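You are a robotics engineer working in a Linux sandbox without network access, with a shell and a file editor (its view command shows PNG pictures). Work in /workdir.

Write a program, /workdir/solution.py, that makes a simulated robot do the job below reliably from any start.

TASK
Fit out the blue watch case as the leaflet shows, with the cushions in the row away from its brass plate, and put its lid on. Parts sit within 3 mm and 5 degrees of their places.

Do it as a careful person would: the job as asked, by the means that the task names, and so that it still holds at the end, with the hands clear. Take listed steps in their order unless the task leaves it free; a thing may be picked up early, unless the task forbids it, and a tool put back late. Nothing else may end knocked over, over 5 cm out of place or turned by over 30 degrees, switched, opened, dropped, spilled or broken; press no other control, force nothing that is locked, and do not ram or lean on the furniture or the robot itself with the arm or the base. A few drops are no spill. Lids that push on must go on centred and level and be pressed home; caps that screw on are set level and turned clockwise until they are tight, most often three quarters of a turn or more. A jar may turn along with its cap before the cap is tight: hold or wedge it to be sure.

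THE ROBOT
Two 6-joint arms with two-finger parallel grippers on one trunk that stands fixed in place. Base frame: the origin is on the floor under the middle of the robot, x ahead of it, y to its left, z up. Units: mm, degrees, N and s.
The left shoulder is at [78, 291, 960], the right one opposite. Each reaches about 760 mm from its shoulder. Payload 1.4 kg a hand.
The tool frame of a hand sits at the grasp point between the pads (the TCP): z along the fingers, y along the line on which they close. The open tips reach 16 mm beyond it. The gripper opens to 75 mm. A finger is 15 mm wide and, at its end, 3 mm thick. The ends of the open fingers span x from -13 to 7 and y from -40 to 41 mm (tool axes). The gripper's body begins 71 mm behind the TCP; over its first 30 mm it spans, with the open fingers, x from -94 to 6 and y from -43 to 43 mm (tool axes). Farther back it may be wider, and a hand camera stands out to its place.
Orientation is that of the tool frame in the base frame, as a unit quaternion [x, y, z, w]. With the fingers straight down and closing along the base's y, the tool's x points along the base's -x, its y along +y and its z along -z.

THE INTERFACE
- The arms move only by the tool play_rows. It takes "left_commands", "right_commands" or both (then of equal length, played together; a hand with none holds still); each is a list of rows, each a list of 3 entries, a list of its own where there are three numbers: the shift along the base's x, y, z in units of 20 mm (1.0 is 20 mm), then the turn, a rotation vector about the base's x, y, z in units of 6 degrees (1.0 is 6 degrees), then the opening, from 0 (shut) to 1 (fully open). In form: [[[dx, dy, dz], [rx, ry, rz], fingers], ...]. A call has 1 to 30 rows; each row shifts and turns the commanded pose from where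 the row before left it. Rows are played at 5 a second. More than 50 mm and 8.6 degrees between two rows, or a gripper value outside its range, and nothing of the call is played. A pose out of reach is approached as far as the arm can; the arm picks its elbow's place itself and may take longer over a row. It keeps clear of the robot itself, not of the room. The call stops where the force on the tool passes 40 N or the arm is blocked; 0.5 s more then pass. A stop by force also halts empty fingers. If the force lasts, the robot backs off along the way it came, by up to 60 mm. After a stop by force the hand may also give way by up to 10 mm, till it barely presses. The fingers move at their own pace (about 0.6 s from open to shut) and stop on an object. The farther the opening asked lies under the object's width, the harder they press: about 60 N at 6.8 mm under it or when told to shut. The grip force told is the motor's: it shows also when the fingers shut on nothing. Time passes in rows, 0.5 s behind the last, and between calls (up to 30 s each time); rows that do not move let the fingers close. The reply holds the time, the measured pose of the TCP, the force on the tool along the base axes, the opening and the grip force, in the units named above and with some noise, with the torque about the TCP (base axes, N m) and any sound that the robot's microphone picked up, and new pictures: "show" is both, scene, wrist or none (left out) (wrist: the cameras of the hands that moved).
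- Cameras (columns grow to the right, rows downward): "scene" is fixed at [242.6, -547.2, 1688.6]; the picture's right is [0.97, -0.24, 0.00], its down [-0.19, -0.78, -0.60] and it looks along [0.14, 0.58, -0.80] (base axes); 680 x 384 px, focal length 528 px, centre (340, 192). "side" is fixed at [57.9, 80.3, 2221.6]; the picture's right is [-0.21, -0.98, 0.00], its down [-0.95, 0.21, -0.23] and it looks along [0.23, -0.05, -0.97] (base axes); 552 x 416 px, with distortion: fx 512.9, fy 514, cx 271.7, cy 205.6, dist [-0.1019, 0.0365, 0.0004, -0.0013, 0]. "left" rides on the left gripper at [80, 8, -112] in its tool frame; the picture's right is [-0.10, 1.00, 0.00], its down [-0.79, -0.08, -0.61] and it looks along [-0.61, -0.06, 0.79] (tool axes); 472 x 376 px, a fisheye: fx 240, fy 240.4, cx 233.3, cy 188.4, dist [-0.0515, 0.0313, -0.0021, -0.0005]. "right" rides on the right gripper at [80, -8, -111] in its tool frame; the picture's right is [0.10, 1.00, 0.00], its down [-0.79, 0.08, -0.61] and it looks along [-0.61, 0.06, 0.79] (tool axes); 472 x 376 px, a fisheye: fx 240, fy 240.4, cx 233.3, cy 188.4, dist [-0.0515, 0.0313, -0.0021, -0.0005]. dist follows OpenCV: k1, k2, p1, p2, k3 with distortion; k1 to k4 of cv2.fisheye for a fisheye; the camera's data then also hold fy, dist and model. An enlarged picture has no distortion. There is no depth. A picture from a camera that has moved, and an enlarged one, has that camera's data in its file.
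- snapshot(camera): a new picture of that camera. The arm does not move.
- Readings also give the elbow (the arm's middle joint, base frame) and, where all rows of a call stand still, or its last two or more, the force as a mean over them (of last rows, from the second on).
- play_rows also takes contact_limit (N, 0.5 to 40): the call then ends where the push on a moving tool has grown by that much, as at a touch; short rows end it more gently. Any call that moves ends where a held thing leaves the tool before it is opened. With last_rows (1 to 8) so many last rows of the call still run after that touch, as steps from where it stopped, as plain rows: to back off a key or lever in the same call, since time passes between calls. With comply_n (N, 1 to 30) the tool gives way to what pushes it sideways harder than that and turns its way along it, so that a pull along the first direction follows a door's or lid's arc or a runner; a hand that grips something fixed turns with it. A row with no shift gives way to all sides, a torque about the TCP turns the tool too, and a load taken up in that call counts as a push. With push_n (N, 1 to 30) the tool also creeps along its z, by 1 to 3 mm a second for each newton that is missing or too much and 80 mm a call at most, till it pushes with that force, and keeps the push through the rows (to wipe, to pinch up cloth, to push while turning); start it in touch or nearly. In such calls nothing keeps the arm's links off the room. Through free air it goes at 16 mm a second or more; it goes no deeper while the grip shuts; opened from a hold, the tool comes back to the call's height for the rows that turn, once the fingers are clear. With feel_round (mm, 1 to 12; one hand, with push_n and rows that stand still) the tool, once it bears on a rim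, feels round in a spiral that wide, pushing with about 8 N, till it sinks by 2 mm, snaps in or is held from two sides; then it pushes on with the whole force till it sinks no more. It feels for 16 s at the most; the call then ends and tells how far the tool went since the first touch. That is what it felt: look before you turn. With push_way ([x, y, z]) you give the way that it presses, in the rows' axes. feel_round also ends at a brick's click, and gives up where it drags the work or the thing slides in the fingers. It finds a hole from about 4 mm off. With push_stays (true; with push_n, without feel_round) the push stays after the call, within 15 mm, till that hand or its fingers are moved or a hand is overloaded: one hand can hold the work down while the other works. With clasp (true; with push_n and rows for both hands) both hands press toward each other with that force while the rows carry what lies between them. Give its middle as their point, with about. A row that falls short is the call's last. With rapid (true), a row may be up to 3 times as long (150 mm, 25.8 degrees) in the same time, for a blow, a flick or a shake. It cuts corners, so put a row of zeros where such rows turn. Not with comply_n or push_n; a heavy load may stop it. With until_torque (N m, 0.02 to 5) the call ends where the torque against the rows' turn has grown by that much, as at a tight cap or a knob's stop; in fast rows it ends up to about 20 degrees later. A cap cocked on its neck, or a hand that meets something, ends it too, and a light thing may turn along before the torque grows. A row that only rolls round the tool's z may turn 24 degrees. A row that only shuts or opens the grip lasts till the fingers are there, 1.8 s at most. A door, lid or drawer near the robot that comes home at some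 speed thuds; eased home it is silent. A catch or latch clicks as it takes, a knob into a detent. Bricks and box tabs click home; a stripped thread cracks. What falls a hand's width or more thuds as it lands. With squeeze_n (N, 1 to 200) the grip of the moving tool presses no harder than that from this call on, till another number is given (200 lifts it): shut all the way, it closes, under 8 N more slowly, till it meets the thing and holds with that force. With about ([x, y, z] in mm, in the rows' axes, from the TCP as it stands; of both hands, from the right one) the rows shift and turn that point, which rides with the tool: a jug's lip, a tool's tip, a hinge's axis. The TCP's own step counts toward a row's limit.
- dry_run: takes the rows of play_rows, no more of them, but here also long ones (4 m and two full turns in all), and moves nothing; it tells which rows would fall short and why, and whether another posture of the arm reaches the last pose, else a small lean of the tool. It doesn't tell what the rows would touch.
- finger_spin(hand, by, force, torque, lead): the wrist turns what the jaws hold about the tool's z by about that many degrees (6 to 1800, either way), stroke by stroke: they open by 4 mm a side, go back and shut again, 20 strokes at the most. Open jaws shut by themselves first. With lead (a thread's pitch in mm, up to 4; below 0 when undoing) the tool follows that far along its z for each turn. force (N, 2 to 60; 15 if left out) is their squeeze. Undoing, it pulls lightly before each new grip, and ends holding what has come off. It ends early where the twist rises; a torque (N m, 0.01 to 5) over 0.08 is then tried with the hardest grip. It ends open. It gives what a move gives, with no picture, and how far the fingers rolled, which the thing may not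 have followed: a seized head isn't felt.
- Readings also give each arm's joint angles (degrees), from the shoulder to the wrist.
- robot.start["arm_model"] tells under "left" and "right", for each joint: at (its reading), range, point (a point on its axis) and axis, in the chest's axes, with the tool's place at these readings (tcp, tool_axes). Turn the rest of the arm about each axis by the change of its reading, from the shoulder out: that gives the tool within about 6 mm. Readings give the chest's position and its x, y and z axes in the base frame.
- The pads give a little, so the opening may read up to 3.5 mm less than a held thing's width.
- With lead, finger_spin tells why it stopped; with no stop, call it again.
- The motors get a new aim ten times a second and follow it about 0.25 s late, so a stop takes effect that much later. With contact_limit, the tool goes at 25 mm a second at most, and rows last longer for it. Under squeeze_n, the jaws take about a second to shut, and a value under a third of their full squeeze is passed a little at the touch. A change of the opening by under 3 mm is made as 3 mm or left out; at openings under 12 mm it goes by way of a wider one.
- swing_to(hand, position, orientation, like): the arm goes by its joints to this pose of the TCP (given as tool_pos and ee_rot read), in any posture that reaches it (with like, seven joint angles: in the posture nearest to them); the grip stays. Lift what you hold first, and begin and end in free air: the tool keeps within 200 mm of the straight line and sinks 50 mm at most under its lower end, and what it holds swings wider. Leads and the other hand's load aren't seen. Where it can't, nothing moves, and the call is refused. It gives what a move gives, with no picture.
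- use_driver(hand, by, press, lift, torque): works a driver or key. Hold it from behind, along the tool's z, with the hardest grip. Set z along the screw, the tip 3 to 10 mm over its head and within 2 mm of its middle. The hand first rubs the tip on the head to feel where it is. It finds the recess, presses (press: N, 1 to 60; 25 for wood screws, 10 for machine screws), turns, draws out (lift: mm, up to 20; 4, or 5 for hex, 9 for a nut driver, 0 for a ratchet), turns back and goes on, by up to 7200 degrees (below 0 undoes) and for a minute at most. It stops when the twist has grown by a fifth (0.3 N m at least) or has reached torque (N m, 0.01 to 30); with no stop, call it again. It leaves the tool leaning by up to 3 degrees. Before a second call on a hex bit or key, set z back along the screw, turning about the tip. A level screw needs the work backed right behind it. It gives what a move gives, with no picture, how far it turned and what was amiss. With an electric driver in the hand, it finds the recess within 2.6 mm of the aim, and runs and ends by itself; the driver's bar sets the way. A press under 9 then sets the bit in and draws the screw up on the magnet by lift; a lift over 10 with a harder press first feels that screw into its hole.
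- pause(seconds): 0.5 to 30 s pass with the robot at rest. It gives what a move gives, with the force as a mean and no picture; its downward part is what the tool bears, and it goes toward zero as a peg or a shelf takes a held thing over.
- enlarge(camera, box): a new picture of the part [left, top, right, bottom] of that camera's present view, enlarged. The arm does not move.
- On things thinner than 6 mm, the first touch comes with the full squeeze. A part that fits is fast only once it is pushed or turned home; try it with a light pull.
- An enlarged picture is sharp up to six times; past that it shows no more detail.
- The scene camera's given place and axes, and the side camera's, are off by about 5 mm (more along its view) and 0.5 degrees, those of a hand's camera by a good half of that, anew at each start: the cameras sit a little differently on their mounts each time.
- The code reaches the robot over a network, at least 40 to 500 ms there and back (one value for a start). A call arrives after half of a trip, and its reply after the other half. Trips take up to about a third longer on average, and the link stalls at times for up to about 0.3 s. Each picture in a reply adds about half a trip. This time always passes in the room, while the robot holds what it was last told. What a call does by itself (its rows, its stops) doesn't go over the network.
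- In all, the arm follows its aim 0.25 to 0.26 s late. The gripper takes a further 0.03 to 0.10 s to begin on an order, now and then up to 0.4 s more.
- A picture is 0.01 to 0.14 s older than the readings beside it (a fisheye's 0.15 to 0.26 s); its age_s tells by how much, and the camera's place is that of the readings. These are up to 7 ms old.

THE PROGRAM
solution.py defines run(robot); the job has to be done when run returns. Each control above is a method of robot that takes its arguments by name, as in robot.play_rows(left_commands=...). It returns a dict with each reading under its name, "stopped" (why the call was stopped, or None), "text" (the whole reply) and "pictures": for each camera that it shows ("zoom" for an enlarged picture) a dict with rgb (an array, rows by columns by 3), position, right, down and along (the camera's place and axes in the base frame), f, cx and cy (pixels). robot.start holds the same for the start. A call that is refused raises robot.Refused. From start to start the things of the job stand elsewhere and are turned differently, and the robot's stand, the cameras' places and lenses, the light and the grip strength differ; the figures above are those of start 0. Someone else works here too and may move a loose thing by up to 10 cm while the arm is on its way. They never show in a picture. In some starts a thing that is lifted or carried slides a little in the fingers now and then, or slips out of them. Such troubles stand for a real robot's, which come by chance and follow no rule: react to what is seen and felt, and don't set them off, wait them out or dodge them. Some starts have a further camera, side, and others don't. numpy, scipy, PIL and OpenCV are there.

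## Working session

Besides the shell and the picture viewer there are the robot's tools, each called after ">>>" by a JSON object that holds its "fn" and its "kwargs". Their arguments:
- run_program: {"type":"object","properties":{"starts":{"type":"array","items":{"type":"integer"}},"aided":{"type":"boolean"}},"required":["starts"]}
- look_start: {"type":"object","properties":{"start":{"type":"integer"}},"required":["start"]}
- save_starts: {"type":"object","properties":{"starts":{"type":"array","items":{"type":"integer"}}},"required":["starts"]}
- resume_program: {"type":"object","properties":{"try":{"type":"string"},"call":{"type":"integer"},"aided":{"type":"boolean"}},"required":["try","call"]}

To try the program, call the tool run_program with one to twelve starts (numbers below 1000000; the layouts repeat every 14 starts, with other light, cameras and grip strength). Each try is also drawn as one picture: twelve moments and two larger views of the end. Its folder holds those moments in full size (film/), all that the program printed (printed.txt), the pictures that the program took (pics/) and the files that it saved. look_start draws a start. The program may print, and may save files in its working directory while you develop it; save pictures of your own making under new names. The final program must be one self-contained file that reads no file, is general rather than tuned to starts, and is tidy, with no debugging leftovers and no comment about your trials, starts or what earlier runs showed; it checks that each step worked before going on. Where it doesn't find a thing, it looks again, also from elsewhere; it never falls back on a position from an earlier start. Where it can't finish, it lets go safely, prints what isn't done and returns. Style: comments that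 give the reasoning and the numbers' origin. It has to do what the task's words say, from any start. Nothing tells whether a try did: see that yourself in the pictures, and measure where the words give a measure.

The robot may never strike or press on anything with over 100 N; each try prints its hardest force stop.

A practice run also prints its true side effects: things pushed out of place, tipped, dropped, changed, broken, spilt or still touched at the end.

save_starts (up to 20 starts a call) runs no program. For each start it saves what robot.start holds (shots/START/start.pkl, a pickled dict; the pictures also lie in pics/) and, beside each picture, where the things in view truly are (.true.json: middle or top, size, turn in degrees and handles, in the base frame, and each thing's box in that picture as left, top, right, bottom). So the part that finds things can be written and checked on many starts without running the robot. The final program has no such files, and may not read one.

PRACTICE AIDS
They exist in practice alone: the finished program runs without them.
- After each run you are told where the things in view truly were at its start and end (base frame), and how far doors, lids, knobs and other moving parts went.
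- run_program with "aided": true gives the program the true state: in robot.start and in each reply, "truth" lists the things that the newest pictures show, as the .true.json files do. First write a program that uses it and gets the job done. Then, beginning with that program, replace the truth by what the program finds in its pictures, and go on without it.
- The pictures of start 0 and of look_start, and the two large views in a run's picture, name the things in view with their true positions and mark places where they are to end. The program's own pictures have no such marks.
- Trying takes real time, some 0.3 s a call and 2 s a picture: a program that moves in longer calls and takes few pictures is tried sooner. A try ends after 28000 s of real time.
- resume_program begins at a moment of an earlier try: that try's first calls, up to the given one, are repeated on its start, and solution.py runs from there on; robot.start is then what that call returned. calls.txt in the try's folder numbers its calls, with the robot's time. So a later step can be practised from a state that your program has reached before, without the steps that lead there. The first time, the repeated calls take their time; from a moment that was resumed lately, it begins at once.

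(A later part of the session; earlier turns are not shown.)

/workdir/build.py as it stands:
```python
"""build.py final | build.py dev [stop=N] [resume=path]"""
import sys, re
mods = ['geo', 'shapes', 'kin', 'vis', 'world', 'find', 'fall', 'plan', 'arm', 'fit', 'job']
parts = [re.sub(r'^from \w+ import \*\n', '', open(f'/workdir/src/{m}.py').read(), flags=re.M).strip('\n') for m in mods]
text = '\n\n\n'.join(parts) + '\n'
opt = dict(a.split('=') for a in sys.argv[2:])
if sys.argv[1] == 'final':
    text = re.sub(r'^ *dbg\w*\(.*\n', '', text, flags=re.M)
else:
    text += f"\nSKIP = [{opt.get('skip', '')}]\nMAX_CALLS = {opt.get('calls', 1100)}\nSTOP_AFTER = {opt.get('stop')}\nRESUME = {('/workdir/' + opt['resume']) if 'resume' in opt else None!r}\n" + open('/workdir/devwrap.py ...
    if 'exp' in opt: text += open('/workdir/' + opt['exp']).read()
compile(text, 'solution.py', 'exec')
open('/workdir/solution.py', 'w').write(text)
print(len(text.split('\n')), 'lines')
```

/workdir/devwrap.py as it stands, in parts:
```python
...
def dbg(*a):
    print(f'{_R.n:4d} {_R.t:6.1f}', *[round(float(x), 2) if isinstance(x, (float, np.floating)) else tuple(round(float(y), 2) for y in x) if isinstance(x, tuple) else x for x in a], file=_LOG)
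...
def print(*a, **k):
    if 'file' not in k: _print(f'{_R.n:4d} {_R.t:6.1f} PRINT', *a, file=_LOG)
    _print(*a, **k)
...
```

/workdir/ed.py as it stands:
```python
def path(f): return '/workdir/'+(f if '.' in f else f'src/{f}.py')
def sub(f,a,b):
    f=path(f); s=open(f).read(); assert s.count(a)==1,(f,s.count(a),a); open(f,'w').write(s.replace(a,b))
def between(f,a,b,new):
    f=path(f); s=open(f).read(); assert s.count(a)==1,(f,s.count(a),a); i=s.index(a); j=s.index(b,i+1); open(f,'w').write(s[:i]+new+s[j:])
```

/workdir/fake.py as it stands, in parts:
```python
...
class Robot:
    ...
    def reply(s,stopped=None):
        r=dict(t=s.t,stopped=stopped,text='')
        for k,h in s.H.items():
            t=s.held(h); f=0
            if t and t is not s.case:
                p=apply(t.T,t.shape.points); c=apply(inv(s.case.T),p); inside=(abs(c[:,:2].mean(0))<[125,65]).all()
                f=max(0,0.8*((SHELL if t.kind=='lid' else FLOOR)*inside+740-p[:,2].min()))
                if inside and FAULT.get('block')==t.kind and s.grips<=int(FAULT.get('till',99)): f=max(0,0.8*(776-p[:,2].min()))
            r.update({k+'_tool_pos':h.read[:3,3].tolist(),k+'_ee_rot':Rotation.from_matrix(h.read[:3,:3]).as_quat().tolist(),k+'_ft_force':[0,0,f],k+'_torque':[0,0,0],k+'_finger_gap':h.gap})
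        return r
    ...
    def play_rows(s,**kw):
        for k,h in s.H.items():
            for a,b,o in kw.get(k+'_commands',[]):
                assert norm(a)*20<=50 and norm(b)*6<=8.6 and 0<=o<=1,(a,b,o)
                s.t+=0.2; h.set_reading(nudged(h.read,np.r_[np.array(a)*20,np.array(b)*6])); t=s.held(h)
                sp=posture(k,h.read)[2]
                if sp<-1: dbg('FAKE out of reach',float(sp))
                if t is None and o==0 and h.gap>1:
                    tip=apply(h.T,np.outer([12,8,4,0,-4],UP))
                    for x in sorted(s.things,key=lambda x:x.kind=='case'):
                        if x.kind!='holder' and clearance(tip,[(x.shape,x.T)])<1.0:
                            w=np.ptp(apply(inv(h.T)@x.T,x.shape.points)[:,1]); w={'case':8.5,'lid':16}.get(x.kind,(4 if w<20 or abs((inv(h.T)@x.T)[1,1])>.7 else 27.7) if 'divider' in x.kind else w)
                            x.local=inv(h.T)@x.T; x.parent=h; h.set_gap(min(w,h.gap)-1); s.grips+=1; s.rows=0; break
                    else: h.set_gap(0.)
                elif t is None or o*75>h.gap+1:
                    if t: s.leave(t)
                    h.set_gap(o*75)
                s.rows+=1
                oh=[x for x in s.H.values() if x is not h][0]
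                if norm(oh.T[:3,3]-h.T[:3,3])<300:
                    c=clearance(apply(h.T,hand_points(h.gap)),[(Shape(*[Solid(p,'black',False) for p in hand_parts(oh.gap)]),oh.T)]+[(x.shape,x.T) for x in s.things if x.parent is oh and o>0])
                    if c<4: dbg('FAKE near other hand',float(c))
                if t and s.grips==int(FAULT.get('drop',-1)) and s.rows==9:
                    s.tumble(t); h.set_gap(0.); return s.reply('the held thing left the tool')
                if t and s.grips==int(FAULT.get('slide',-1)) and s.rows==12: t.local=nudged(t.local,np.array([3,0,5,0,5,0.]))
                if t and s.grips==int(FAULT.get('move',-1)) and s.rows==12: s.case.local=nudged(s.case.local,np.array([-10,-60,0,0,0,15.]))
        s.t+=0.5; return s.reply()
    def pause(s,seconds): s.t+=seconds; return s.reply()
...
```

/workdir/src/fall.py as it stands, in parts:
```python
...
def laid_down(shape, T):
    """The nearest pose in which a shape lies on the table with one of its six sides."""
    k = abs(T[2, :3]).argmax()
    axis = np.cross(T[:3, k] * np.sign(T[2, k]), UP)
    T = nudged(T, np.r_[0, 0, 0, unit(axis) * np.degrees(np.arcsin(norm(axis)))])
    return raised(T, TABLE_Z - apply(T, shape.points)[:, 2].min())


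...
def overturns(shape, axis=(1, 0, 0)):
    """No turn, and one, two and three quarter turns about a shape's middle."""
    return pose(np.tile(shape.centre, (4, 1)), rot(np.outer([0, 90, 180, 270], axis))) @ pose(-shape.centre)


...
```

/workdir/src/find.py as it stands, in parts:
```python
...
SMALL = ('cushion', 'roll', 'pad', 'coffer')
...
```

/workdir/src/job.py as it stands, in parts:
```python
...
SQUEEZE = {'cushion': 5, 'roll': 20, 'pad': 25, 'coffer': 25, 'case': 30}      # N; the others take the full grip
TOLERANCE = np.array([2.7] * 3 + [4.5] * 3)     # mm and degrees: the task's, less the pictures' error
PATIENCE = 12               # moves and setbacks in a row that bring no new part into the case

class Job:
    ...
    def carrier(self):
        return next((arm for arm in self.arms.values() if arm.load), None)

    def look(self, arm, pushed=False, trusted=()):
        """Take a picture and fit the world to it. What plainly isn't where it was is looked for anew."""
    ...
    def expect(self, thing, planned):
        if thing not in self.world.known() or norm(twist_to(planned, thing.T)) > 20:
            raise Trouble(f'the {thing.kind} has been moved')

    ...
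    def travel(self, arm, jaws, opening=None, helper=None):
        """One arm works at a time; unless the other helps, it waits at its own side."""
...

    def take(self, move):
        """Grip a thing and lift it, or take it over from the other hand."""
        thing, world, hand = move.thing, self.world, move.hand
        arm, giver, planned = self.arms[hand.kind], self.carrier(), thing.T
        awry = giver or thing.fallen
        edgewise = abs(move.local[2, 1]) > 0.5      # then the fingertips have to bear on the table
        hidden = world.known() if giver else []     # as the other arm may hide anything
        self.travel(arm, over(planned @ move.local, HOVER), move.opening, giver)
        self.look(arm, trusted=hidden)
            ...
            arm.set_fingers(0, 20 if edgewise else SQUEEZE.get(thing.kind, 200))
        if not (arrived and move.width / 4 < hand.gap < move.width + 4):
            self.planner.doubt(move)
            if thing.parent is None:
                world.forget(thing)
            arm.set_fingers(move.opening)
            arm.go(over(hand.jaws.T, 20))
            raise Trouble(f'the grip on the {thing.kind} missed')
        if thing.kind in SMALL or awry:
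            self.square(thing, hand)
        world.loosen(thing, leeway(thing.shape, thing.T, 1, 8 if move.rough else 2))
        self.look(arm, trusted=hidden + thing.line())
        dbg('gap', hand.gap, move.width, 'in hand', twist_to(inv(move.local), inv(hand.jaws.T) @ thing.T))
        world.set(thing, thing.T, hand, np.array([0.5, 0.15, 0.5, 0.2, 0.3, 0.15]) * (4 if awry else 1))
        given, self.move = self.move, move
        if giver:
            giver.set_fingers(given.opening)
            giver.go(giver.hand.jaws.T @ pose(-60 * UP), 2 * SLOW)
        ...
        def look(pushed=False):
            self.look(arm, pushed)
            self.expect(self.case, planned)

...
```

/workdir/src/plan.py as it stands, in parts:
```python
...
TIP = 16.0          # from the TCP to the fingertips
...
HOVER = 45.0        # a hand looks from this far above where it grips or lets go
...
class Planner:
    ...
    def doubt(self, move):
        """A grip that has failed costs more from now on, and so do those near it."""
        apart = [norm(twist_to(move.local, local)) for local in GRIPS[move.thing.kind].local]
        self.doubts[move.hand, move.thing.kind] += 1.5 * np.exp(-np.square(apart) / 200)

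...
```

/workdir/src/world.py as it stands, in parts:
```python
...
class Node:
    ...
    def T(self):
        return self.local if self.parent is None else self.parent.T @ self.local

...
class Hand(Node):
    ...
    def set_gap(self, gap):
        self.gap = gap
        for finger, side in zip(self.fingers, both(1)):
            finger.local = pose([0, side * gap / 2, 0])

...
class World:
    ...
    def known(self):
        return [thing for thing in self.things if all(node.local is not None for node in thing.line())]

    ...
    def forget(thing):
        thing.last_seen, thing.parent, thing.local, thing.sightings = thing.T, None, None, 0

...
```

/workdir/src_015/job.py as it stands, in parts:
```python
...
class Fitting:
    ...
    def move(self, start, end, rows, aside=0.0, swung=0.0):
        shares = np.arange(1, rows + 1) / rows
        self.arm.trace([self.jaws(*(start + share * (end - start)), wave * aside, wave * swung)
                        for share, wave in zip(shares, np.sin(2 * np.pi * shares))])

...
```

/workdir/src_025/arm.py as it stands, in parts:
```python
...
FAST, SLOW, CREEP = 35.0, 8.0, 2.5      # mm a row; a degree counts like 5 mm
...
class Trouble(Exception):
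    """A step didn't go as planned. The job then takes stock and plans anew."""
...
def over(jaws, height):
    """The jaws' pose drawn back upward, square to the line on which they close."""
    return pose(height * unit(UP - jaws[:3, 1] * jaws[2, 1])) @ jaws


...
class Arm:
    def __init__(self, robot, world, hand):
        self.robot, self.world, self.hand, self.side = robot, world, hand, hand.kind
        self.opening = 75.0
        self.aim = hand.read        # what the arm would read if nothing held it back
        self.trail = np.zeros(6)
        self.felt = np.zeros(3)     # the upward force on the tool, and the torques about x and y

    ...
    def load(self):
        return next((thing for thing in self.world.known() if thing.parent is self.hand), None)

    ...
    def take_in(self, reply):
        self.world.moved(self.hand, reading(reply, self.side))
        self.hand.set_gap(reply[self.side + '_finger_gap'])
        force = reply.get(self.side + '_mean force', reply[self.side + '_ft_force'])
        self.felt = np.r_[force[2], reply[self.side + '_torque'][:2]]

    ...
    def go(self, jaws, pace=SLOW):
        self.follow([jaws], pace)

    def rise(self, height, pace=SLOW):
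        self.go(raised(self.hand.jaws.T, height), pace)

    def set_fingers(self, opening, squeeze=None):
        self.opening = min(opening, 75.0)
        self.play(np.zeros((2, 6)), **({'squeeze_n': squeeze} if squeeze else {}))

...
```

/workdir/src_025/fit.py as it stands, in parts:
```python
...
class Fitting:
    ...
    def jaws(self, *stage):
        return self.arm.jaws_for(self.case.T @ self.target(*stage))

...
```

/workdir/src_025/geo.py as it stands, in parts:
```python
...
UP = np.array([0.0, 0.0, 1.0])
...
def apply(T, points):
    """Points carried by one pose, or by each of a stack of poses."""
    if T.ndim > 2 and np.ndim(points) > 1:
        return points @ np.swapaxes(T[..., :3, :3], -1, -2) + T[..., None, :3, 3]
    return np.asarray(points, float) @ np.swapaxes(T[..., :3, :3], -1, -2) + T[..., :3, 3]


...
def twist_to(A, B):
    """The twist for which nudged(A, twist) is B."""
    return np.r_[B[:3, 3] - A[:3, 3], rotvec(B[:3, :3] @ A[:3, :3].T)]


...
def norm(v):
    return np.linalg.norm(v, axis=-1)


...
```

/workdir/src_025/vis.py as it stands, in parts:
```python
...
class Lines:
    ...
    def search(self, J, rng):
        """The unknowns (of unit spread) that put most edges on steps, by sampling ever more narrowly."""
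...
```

```bash
cd /workdir && export OMP_NUM_THREADS=1 OPENBLAS_NUM_THREADS=1 && show(){ for k in $*; do tail -3 /tmp/f$k.txt | grep -v divider; grep -E 'MOVE|FAKE|PRINT|overturn|search|END' /tmp/fake$k/dbg.txt | sed -e 's/  */ /g' | cut -c1-140 | sed -n '/FAKE fell/,$p' | awk '{print} /seat [0-9]/{exit}'; done; }; (timeout 560 python3 fake.py 13 drop=4 lie=0,90,0 seed=1 > /tmp/f13.txt 2>&1 & timeout 560 python3 fake.py 10 drop=6 lie=180,0,0 seed=2 > /tmp/f10.txt 2>&1; wait); show 13 10; (timeout 560 python3 fake.py 13 drop=5 lie=180,0,0 seed=3 > /tmp/f13.txt 2>&1 & timeout 560 python3 fake.py 10 drop=4 lie=90,0,0 seed=4 > /tmp/f10.txt 2>&1; wait); show 13 10
```

```text
 101 126.3 FAKE fell roll [366.1 313.8 749. ] [-1. 0. 0.] [0.6 0.8]
 101 126.5 PRINT Setback: the held thing left the tool.
 102 127.0 PRINT The roll has slipped out of the hand.
 110 136.0 search roll 2 12 1.0 [366.8 313.8 749. ] [-10. -0. -0.]
 110 136.0 overturn roll 0.1 0.39
 110 136.0 overturn roll 0.39 0.73
 110 136.0 === MOVE roll left lean 80 seat None cost 10.96 from [354.1 297.6 749. ] to [349.8 209.6 749. ] wall 33
 113 139.8 overturn roll 0.73 1.77
 128 156.0 overturn roll 0.1 0.96
 128 156.0 === MOVE roll left lean 54 seat None cost 7.88 from [350. 209.2 749. ] to [344.6 194.4 740. ] wall 38
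 131 158.6 overturn roll 0.96 0.77
 146 177.0 === MOVE roll left lean 20 seat 8 cost 1.4 from [344.3 192.9 740. ] to [-108.6 -30. 6. ] wall 41
 187 231.9 FAKE fell coffer [ 505.1 -159.2 761. ] [ 0. 0. -1.] [-0. -0.]
 187 232.1 PRINT Setback: the held thing left the tool.
 189 233.1 PRINT The coffer has slipped out of the hand.
 196 240.2 search coffer 2 14 1.0 [ 505.9 -159.5 761. ] [ -0. -0. -10.]
 196 240.2 overturn coffer 0.1 0.64
 196 240.2 overturn coffer 0.64 1.18
 196 240.2 === MOVE coffer right lean 130 seat None cost 16.72 from [ 505.9 -159.5 782. ] to [ 408.9 -256.1 767.5] wall 47
 199 243.6 overturn coffer 1.18 4.44
 214 261.4 overturn coffer 0.1 2.63
 214 261.4 === MOVE coffer right lean 40 seat None cost 9.94 from [ 405. -255.1 767.4] to [ 346.7 -150.7 740. ] wall 54
 217 266.0 overturn coffer 2.63 3.59
 232 283.6 === MOVE coffer left lean 20 seat 12 cost 2.24 from [ 343.6 -149.6 740. ] to [ 90. -30. 6.] wall 56
 140 176.4 FAKE fell pad [ 523. -192.5 759.9] [-0. 0. -1.] [-0. -0.]
 140 176.6 PRINT Setback: the held thing left the tool.
 142 177.6 PRINT The pad has slipped out of the hand.
 149 184.7 search pad 2 10 0.98 [ 523.5 -193.1 759.9] [ -0. 0. -10.]
 149 184.7 overturn pad 0.1 0.31
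 149 184.7 overturn pad 0.31 0.64
 149 184.7 === MOVE pad right lean 140 seat None cost 14.8 from [ 523.5 -193.1 779.9] to [ 520. -268.7 767.4] wall 46
 152 189.7 overturn pad 0.64 1.18
 167 206.9 overturn pad 0.1 0.26
 167 206.9 === MOVE pad right lean 48 seat None cost 6.64 from [ 523.7 -268.6 767.4] to [445.4 -78.8 740. ] wall 53
 170 211.5 overturn pad 0.26 0.18
 185 228.5 === MOVE pad left lean 28 seat 11 cost 0.78 from [442.8 -76.7 740. ] to [-30. -30. 6.] wall 56
 98 121.2 FAKE fell roll [315.1 -93.3 767.5] [-0. 1. 0.] [-0.1 -1. ]
 98 121.4 PRINT Setback: the held thing left the tool.
 99 121.9 PRINT The roll has slipped out of the hand.
 108 135.0 search roll 2 8 0.0 [315.9 -93.5 767.5] [-0. 10. 0.]
 111 138.0 search roll 3 8 1.0 [315.8 -93.4 767.5] [-0. 10. 0.]
 111 138.0 overturn roll 0.1 0.7
 111 138.0 overturn roll 0.7 0.7
 111 138.0 overturn roll 0.7 1.34
 111 138.0 === MOVE roll right lean 40 seat None cost 8.43 from [318.8 -73.1 767.5] to [318.6 -81.1 740. ] wall 41
 114 142.2 overturn roll 1.34 2.16
 129 161.8 === MOVE roll left lean 20 seat 8 cost 1.01 from [317.3 -81.6 740. ] to [-108.6 -30. 6. ] wall 43
```

```bash
cd /workdir && python3 - <<'E'
import re,glob
for d in sorted(glob.glob('runs/02[0145]_*')):
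    side=None;out=[]
    for l in open(d+'/dbg.txt'):
        m=re.search(r'MOVE (.*) (left|right) lean (\d+)',l)
        if m: kind,side,lean=m.group(1),m.group(2)[0],m.group(3)
        m=re.search(r' gap ([\d.]+) 44.0 in hand \[(.*)\]',l)
        if m: out.append(f"{side}{lean}:{m.group(1)}")
        if 'cushion has slipped' in l: out.append('SLIP')
    print(d[5:],' '.join(out))
E
```

```text
020_start0 l20:38.8 l28:38.8 r28:40.6 l20:38.8 l28:40.3
020_start11 r10:40.3 l54:38.9 r10:39.2 l48:40.2 r28:39.0 SLIP l42:40.3 r28:40.2
020_start2 r10:39.2 l20:39.2 r20:39.2 l20:39.2 r42:40.5 l28:40.5 l35:40.5
020_start7 r10:40.2 l20:40.2 r35:39.3 r28:40.5 r48:39.0 r28:40.5
021_start15 r10:39.1 l10:40.7 r10:40.5 l20:39.1 r28:39.3 l20:39.1 r54:40.3 l20:39.1
021_start17 l28:40.6 SLIP l20:40.3 r10:39.0 l20:40.6 l20:40.3 r54:40.3 l20:39.4
021_start20 r20:39.0 l20:39.0 r28:39.0 l20:40.3 l28:40.7 r42:41.2 l35:40.1
021_start22 r10:38.9 l20:38.9 r20:40.3 l28:40.3 l35:40.3 l35:38.9 r54:39.6 r35:40.0
024_start18 l20:39.2 r10:40.7 l20:39.2 l20:40.5 r60:38.9 l20:38.9
024_start19 l28:40.2 r28:40.6 l28:40.6 l28:39.4 r54:41.3 l35:39.4
024_start23 r28:40.5 l28:40.0 r35:39.2 l28:38.9 r28:40.5 r28:40.7
024_start24 r10:38.9 l20:38.9 r20:39.1 l20:40.3 r28:40.3 l20:40.6 r28:40.8 l28:39.1
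024_start26 r10:39.2 l28:38.9 r28:39.2 l28:40.5 l35:39.2 r54:40.5 r35:40.0
024_start27 r10:40.3 l20:40.3 r10:40.3 l28:40.3 r28:40.6 l35:40.3 r42:39.4
024_start29 r10:40.4 l20:39.0 r10:39.3 l20:40.4 r28:39.1 l20:39.3 r54:41.2 l28:39.1
024_start31 l28:39.2 r10:40.7 l20:40.3 r48:39.6 l20:39.2 l20:39.2 l20:41.1
025_start10 r10:40.4 SLIP r20:40.4 SLIP r48:39.0 l20:39.0
025_start13 r10:40.2 SLIP r110:38.8 SLIP r10:39.2 SLIP r110:38.1 l20:38.1 l20:37.1 l20:37.1
025_start4 l20:39.1 SLIP l40:39.1 l20:39.1
025_start9 r10:40.3 SLIP r120:38.4 l28:36.4 l28:37.2
```

```bash
cd /workdir && python3 - <<'E'
import re,glob,pickle
for d in sorted(glob.glob('runs/02[45]_*'))+sorted(glob.glob('runs/021_*')):
    C={c[0]:c for c in pickle.load(open(d+'/calls.pkl','rb'))}; out=[]
    for l in open(d+'/dbg.txt'):
        m=re.search(r'MOVE (.*) (left|right) lean (\d+)',l)
        if m: side=m.group(2)
        m=re.search(r' gap ([\d.]+) 44.0 in hand \[(.*)\]',l)
        if m:
            n=int(l.split()[0]); k=max(j for j in range(n-8,n) if C[j][2].get('squeeze_n'))
            out.append(' '.join(f"{C[j][3][side+'_finger_gap']}/{C[j][3][side+'_gripper_force']}" for j in (k,n-1)))
    print(d[5:],' | '.join(out))
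E
```

```text
024_start18 39.2/7.1 39.2/7.3 | 40.7/4.8 40.7/4.5 | 39.2/8.4 39.2/8.3 | 40.5/4.3 40.5/4.4 | 38.9/7.1 38.9/7.5 | 38.9/8.8 38.9/9.3
024_start19 40.2/4.6 40.2/4.5 | 40.6/4.7 40.6/4.7 | 40.6/4.1 40.6/4.2 | 39.4/7.5 39.4/6.8 | 41.3/4.7 41.3/4.6 | 39.4/7.3 39.4/7.2
024_start23 40.5/5.5 40.5/5.0 | 40.0/5.2 40.0/5.5 | 39.2/7.8 39.2/8.0 | 38.9/8.4 38.9/8.6 | 40.5/4.7 40.5/4.3 | 40.7/4.8 40.7/5.1
024_start24 38.9/8.3 38.9/8.5 | 38.9/8.8 38.9/9.3 | 38.9/8.3 39.1/8.8 | 40.3/5.8 40.3/5.4 | 40.3/5.4 40.3/5.1 | 40.6/4.0 40.6/4.4 | 40.8/4.5 40.8/5.2 | 38.4/21.1 39.1/8.4
024_start26 39.2/8.1 39.2/8.2 | 38.9/7.9 38.9/8.1 | 39.2/8.1 39.2/8.4 | 40.5/4.5 40.5/4.7 | 39.2/7.2 39.2/7.4 | 40.7/4.6 40.5/4.7 | 40.0/6.0 40.0/5.9
024_start27 40.3/4.5 40.3/5.2 | 40.3/5.1 40.3/5.2 | 40.3/4.6 40.3/4.4 | 40.3/5.2 40.3/5.5 | 40.6/4.0 40.6/4.7 | 40.3/4.5 40.3/3.9 | 39.4/7.6 39.4/7.6
024_start29 40.4/4.7 40.4/5.0 | 39.0/8.7 39.0/8.4 | 39.3/7.0 39.3/8.0 | 40.4/4.6 40.4/5.1 | 39.1/7.5 39.1/8.0 | 39.3/7.1 39.3/7.5 | 41.2/3.9 41.2/3.1 | 39.1/7.0 39.1/8.0
024_start31 39.2/8.0 39.2/8.6 | 40.3/4.6 40.7/5.1 | 40.7/5.0 40.3/4.1 | 39.6/8.0 39.6/7.8 | 38.9/8.6 39.2/8.4 | 39.2/7.8 39.2/7.6 | 41.1/3.3 41.1/3.2
025_start10 40.4/5.2 40.4/5.0 | 40.4/5.3 40.4/4.8 | 39.0/8.0 39.0/8.3 | 39.0/8.9 39.0/7.8
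025_start13 40.2/5.0 40.2/5.2 | 38.8/4.8 38.8/3.9 | 38.8/8.9 39.2/8.7 | 38.1/5.6 38.1/5.8 | 38.1/5.6 38.1/5.7 | 37.1/7.8 37.1/7.8 | 37.1/8.6 37.1/8.1
025_start4 39.1/8.1 39.1/7.8 | 39.1/8.5 39.1/8.4 | 39.1/7.9 39.1/7.9
025_start9 40.3/5.2 40.3/4.9 | 38.4/5.8 38.4/5.8 | 36.4/7.3 36.4/7.1 | 37.2/8.2 37.2/9.0
021_start15 39.1/8.3 39.1/8.6 | 40.7/4.5 40.7/4.7 | 40.5/4.7 40.5/5.3 | 38.6/9.0 39.1/7.7 | 39.3/7.9 39.3/7.9 | 39.1/8.1 39.1/8.3 | 40.3/5.3 40.3/5.1 | 39.1/8.1 39.1/7.8
021_start17 40.6/4.4 40.6/4.1 | 40.6/4.9 40.3/4.8 | 39.0/8.5 39.0/8.5 | 40.6/4.1 40.6/4.3 | 40.3/5.2 40.3/5.7 | 40.3/4.6 40.3/4.2 | 39.0/7.9 39.4/8.3
021_start20 39.0/8.6 39.0/9.1 | 38.9/7.7 39.0/7.7 | 39.0/7.9 39.0/8.5 | 40.3/4.8 40.3/5.0 | 40.7/3.9 40.7/4.0 | 41.2/3.7 41.2/2.6 | 40.1/5.1 40.1/5.2
021_start22 38.9/8.4 38.9/8.9 | 38.9/8.1 38.9/8.6 | 40.3/4.7 40.3/4.7 | 40.3/4.7 40.3/5.3 | 40.3/4.3 40.3/5.0 | 38.9/8.2 38.9/8.0 | 39.6/7.0 39.6/7.9 | 40.0/5.9 40.0/5.8
```

```bash
cd /workdir && cat > /tmp/e2.py <<'E'
from ed import *
between('job', '''    def take(self, move):''', '''        if thing.kind in SMALL or awry:
''', '''    def grip(self, arm, move):
        """Come down on a thing and close the jaws. If it then isn't as it seemed, they let go again."""
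        thing, hand = move.thing, move.hand
        edgewise = abs(move.local[2, 1]) > 0.5      # then the fingertips have to bear on the table
        arm.go(over(thing.T @ move.local, 16), 2 * SLOW)
        arm.go(over(thing.T @ move.local, -5 if edgewise else 1.5))     # the hand sinks by about 1.5 as the jaws bite
        dbg('grip error', twist_to(thing.T @ move.local, hand.jaws.T), arm.felt)
        arrived = norm(twist_to(thing.T @ move.local, hand.jaws.T)[:3]) < 8     # if not, a finger has landed on it
        if arrived:
            arm.set_fingers(0, 20 if edgewise else SQUEEZE.get(thing.kind, 200))
        # A cushion that has tumbled may lie on its side, which looks the same but is 2 mm narrower. The foam
        # gives 0.4 mm for each N, and with the pads' give the right way up then measures 42.3.
        tumbled = thing.kind == 'cushion' and thing.last_seen is not None and thing.parent is None
        central = norm(apply(move.local, TIP * UP) - thing.shape.centre) < 8
        if not (arrived and move.width / 4 < hand.gap < move.width + 4):
            trouble = f'the grip on the {thing.kind} missed'
            self.planner.doubt(move)
            if thing.parent is None:
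                self.world.forget(thing)
        elif tumbled and central and hand.gap + 0.4 * arm.squeeze < 41.3:
            trouble = 'the cushion lies on its side'
            thing.local = laid_down(thing.shape, thing.T @ overturns(thing.shape, [0, 1, 0])[1])
        else:
            return
        arm.set_fingers(move.opening)
        arm.go(over(hand.jaws.T, 20))
        raise Trouble(trouble)

    def take(self, move):
        """Grip a thing and lift it, or take it over from the other hand."""
        thing, world, hand = move.thing, self.world, move.hand
        arm, giver, planned = self.arms[hand.kind], self.carrier(), thing.T
        awry = giver or thing.fallen
        hidden = world.known() if giver else []     # as the other arm may hide anything
        self.travel(arm, over(planned @ move.local, HOVER), move.opening, giver)
        self.look(arm, trusted=hidden)
        self.expect(thing, planned)
        self.grip(arm, move)
''')
sub('job', '''            thing.local = laid_down(thing.shape, thing.T @ overturns(thing.shape, [0, 1, 0])[1])
''', '''            thing.local = thing.local @ overturns(thing.shape, [0, 1, 0])[1]
''')
sub('arm', "        self.opening = 75.0\n", "        self.opening, self.squeeze = 75.0, 0.0\n")
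sub('arm', "        self.hand.set_gap(reply[self.side + '_finger_gap'])\n", "        self.hand.set_gap(reply[self.side + '_finger_gap'])\n        self.squeeze = reply[self.side + '_gripper_force']\n")
sub('fake.py', "k+'_finger_gap':h.gap}", "k+'_finger_gap':h.gap,k+'_gripper_force':5.}")
sub('fake.py', "h.set_gap(min(w,h.gap)-1);", "h.set_gap(min(w,h.gap)-(3.5 if x.kind=='cushion' else 1));")
E
PYTHONPATH=/workdir python3 /tmp/e2.py && python3 build.py dev skip=0,1,2,3,5,6,7,9,10 && export OMP_NUM_THREADS=1 OPENBLAS_NUM_THREADS=1 && show(){ for k in $*; do tail -3 /tmp/f$k.txt | grep -v divider; grep -E 'MOVE|FAKE|PRINT|overturn|search|END' /tmp/fake$k/dbg.txt | sed -e 's/  */ /g' | cut -c1-140 | sed -n '/FAKE fell/,$p' | awk '{print} /roll/{exit}'; done; }; (timeout 560 python3 fake.py 13 drop=2 lie=0,90,0 seed=1 > /tmp/f13.txt 2>&1 & timeout 560 python3 fake.py 10 drop=3 lie=90,0,0 seed=5 > /tmp/f10.txt 2>&1; wait); show 13 10
```

```text
2249 lines
 44 52.6 FAKE fell cushion [ 421.6 -257.7 761.9] [-1. 0. 0.] [0.6 0.8]
 44 52.8 PRINT Setback: the held thing left the tool.
 46 53.8 PRINT The cushion has slipped out of the hand.
 53 63.9 search cushion 2 9 0.0 [ 422.4 -258.4 761.2] [-0. -0. 10.]
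 56 66.3 === MOVE cushion right lean 10 seat None cost 4.09 from [ 422.6 -258.6 740. ] to [ 325.9 -116.5 740. ] wall 30
 64 75.4 PRINT Setback: the cushion lies on its side.
 67 78.7 === MOVE cushion right lean 40 seat None cost 12.13 from [ 435.5 -242. 761.3] to [394.7 178.7 740. ] wall 35
 85 101.7 === MOVE cushion left lean 28 seat 4 cost 1.65 from [394.7 177.9 740. ] to [-90. 30. 6.] wall 38
 121 152.7 === MOVE roll left lean 20 seat 8 cost 1.03 from [345.2 281.1 740. ] to [-108.6 -30. 6. ] wall 42
 63 80.7 FAKE fell cushion [ 318.7 -170.4 767. ] [0. 1. 0.] [-0.1 1. ]
 63 80.9 PRINT Setback: the held thing left the tool.
 64 81.4 PRINT The cushion has slipped out of the hand.
 73 94.7 search cushion 2 8 1.0 [ 320.2 -170.9 767. ] [-0. 10. 0.]
 73 94.7 === MOVE cushion right lean 90 seat None cost 9.26 from [ 341.4 -169.1 767. ] to [349.6 -8.9 767. ] wall 33
 91 112.7 === MOVE cushion right lean 48 seat None cost 6.27 from [349.3 -8.6 767. ] to [343.2 -0.1 740. ] wall 41
 109 138.5 === MOVE cushion left lean 20 seat 4 cost 0.88 from [345.1 -1.7 740. ] to [-90. 30. 6.] wall 44
 118 153.5 PRINT Setback: the cushion lies on its side.
 121 156.8 === MOVE cushion left lean 40 seat None cost 12.02 from [353.9 -21. 761.2] to [ 350.2 -139.4 740. ] wall 50
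 139 180.4 === MOVE cushion left lean 20 seat 4 cost 0.88 from [ 347.4 -139.5 740. ] to [-90. 30. 6.] wall 53
 174 222.9 === MOVE roll left lean 20 seat 8 cost 1.01 from [431. -60.3 739.8] to [-108.6 -30. 6. ] wall 56
```

```bash
cd /workdir && sed -i 's/^PATIENCE = 12  /PATIENCE = 16  /' src/job.py && cat > exp6.py <<'E'

# ---- experiment: let parts fall part of the way through a carry, to practise the recovery
_follow = Arm.follow
_state = {}
def _dropping_follow(arm, jaws, pace):
    thing = arm.load
    if 'rng' not in _state:
        _state['rng'] = np.random.default_rng(int(abs(_R.start['left_tool_pos'][0] * 10 + _R.start['right_tool_pos'][1] * 1000))); _state['n'] = {}
        _state['at'] = {k: _state['rng'].choice(v) for k, v in DROPS.items()}
    if thing and pace == FAST and thing.kind in DROPS and not getattr(thing, 'carried', 0):
        thing.carried = 1; n = _state['n'][thing.kind] = _state['n'].get(thing.kind, -1) + 1
        if n == _state['at'][thing.kind]:
            k = int(_state['rng'].integers(1, len(jaws)))
            _follow(arm, jaws[:k + 1], pace); dbg('PRINT dev drop', thing.kind, k, thing.T[:3, 3])
            arm.set_fingers(max(arm.hand.gap + 12, 18)); _R.pause(seconds=1.0); arm.rise(45); arm.set_fingers(0)
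            raise Trouble('dev drop')
    _follow(arm, jaws, pace)
Arm.follow = _dropping_follow
E
cp exp6.py exp6a.py; echo "DROPS = {'long divider': [0], 'short divider': [0, 1, 2]}" >> exp6a.py; python3 build.py dev stop=4 calls=520 exp=exp6a.py
```

```text
2268 lines
```

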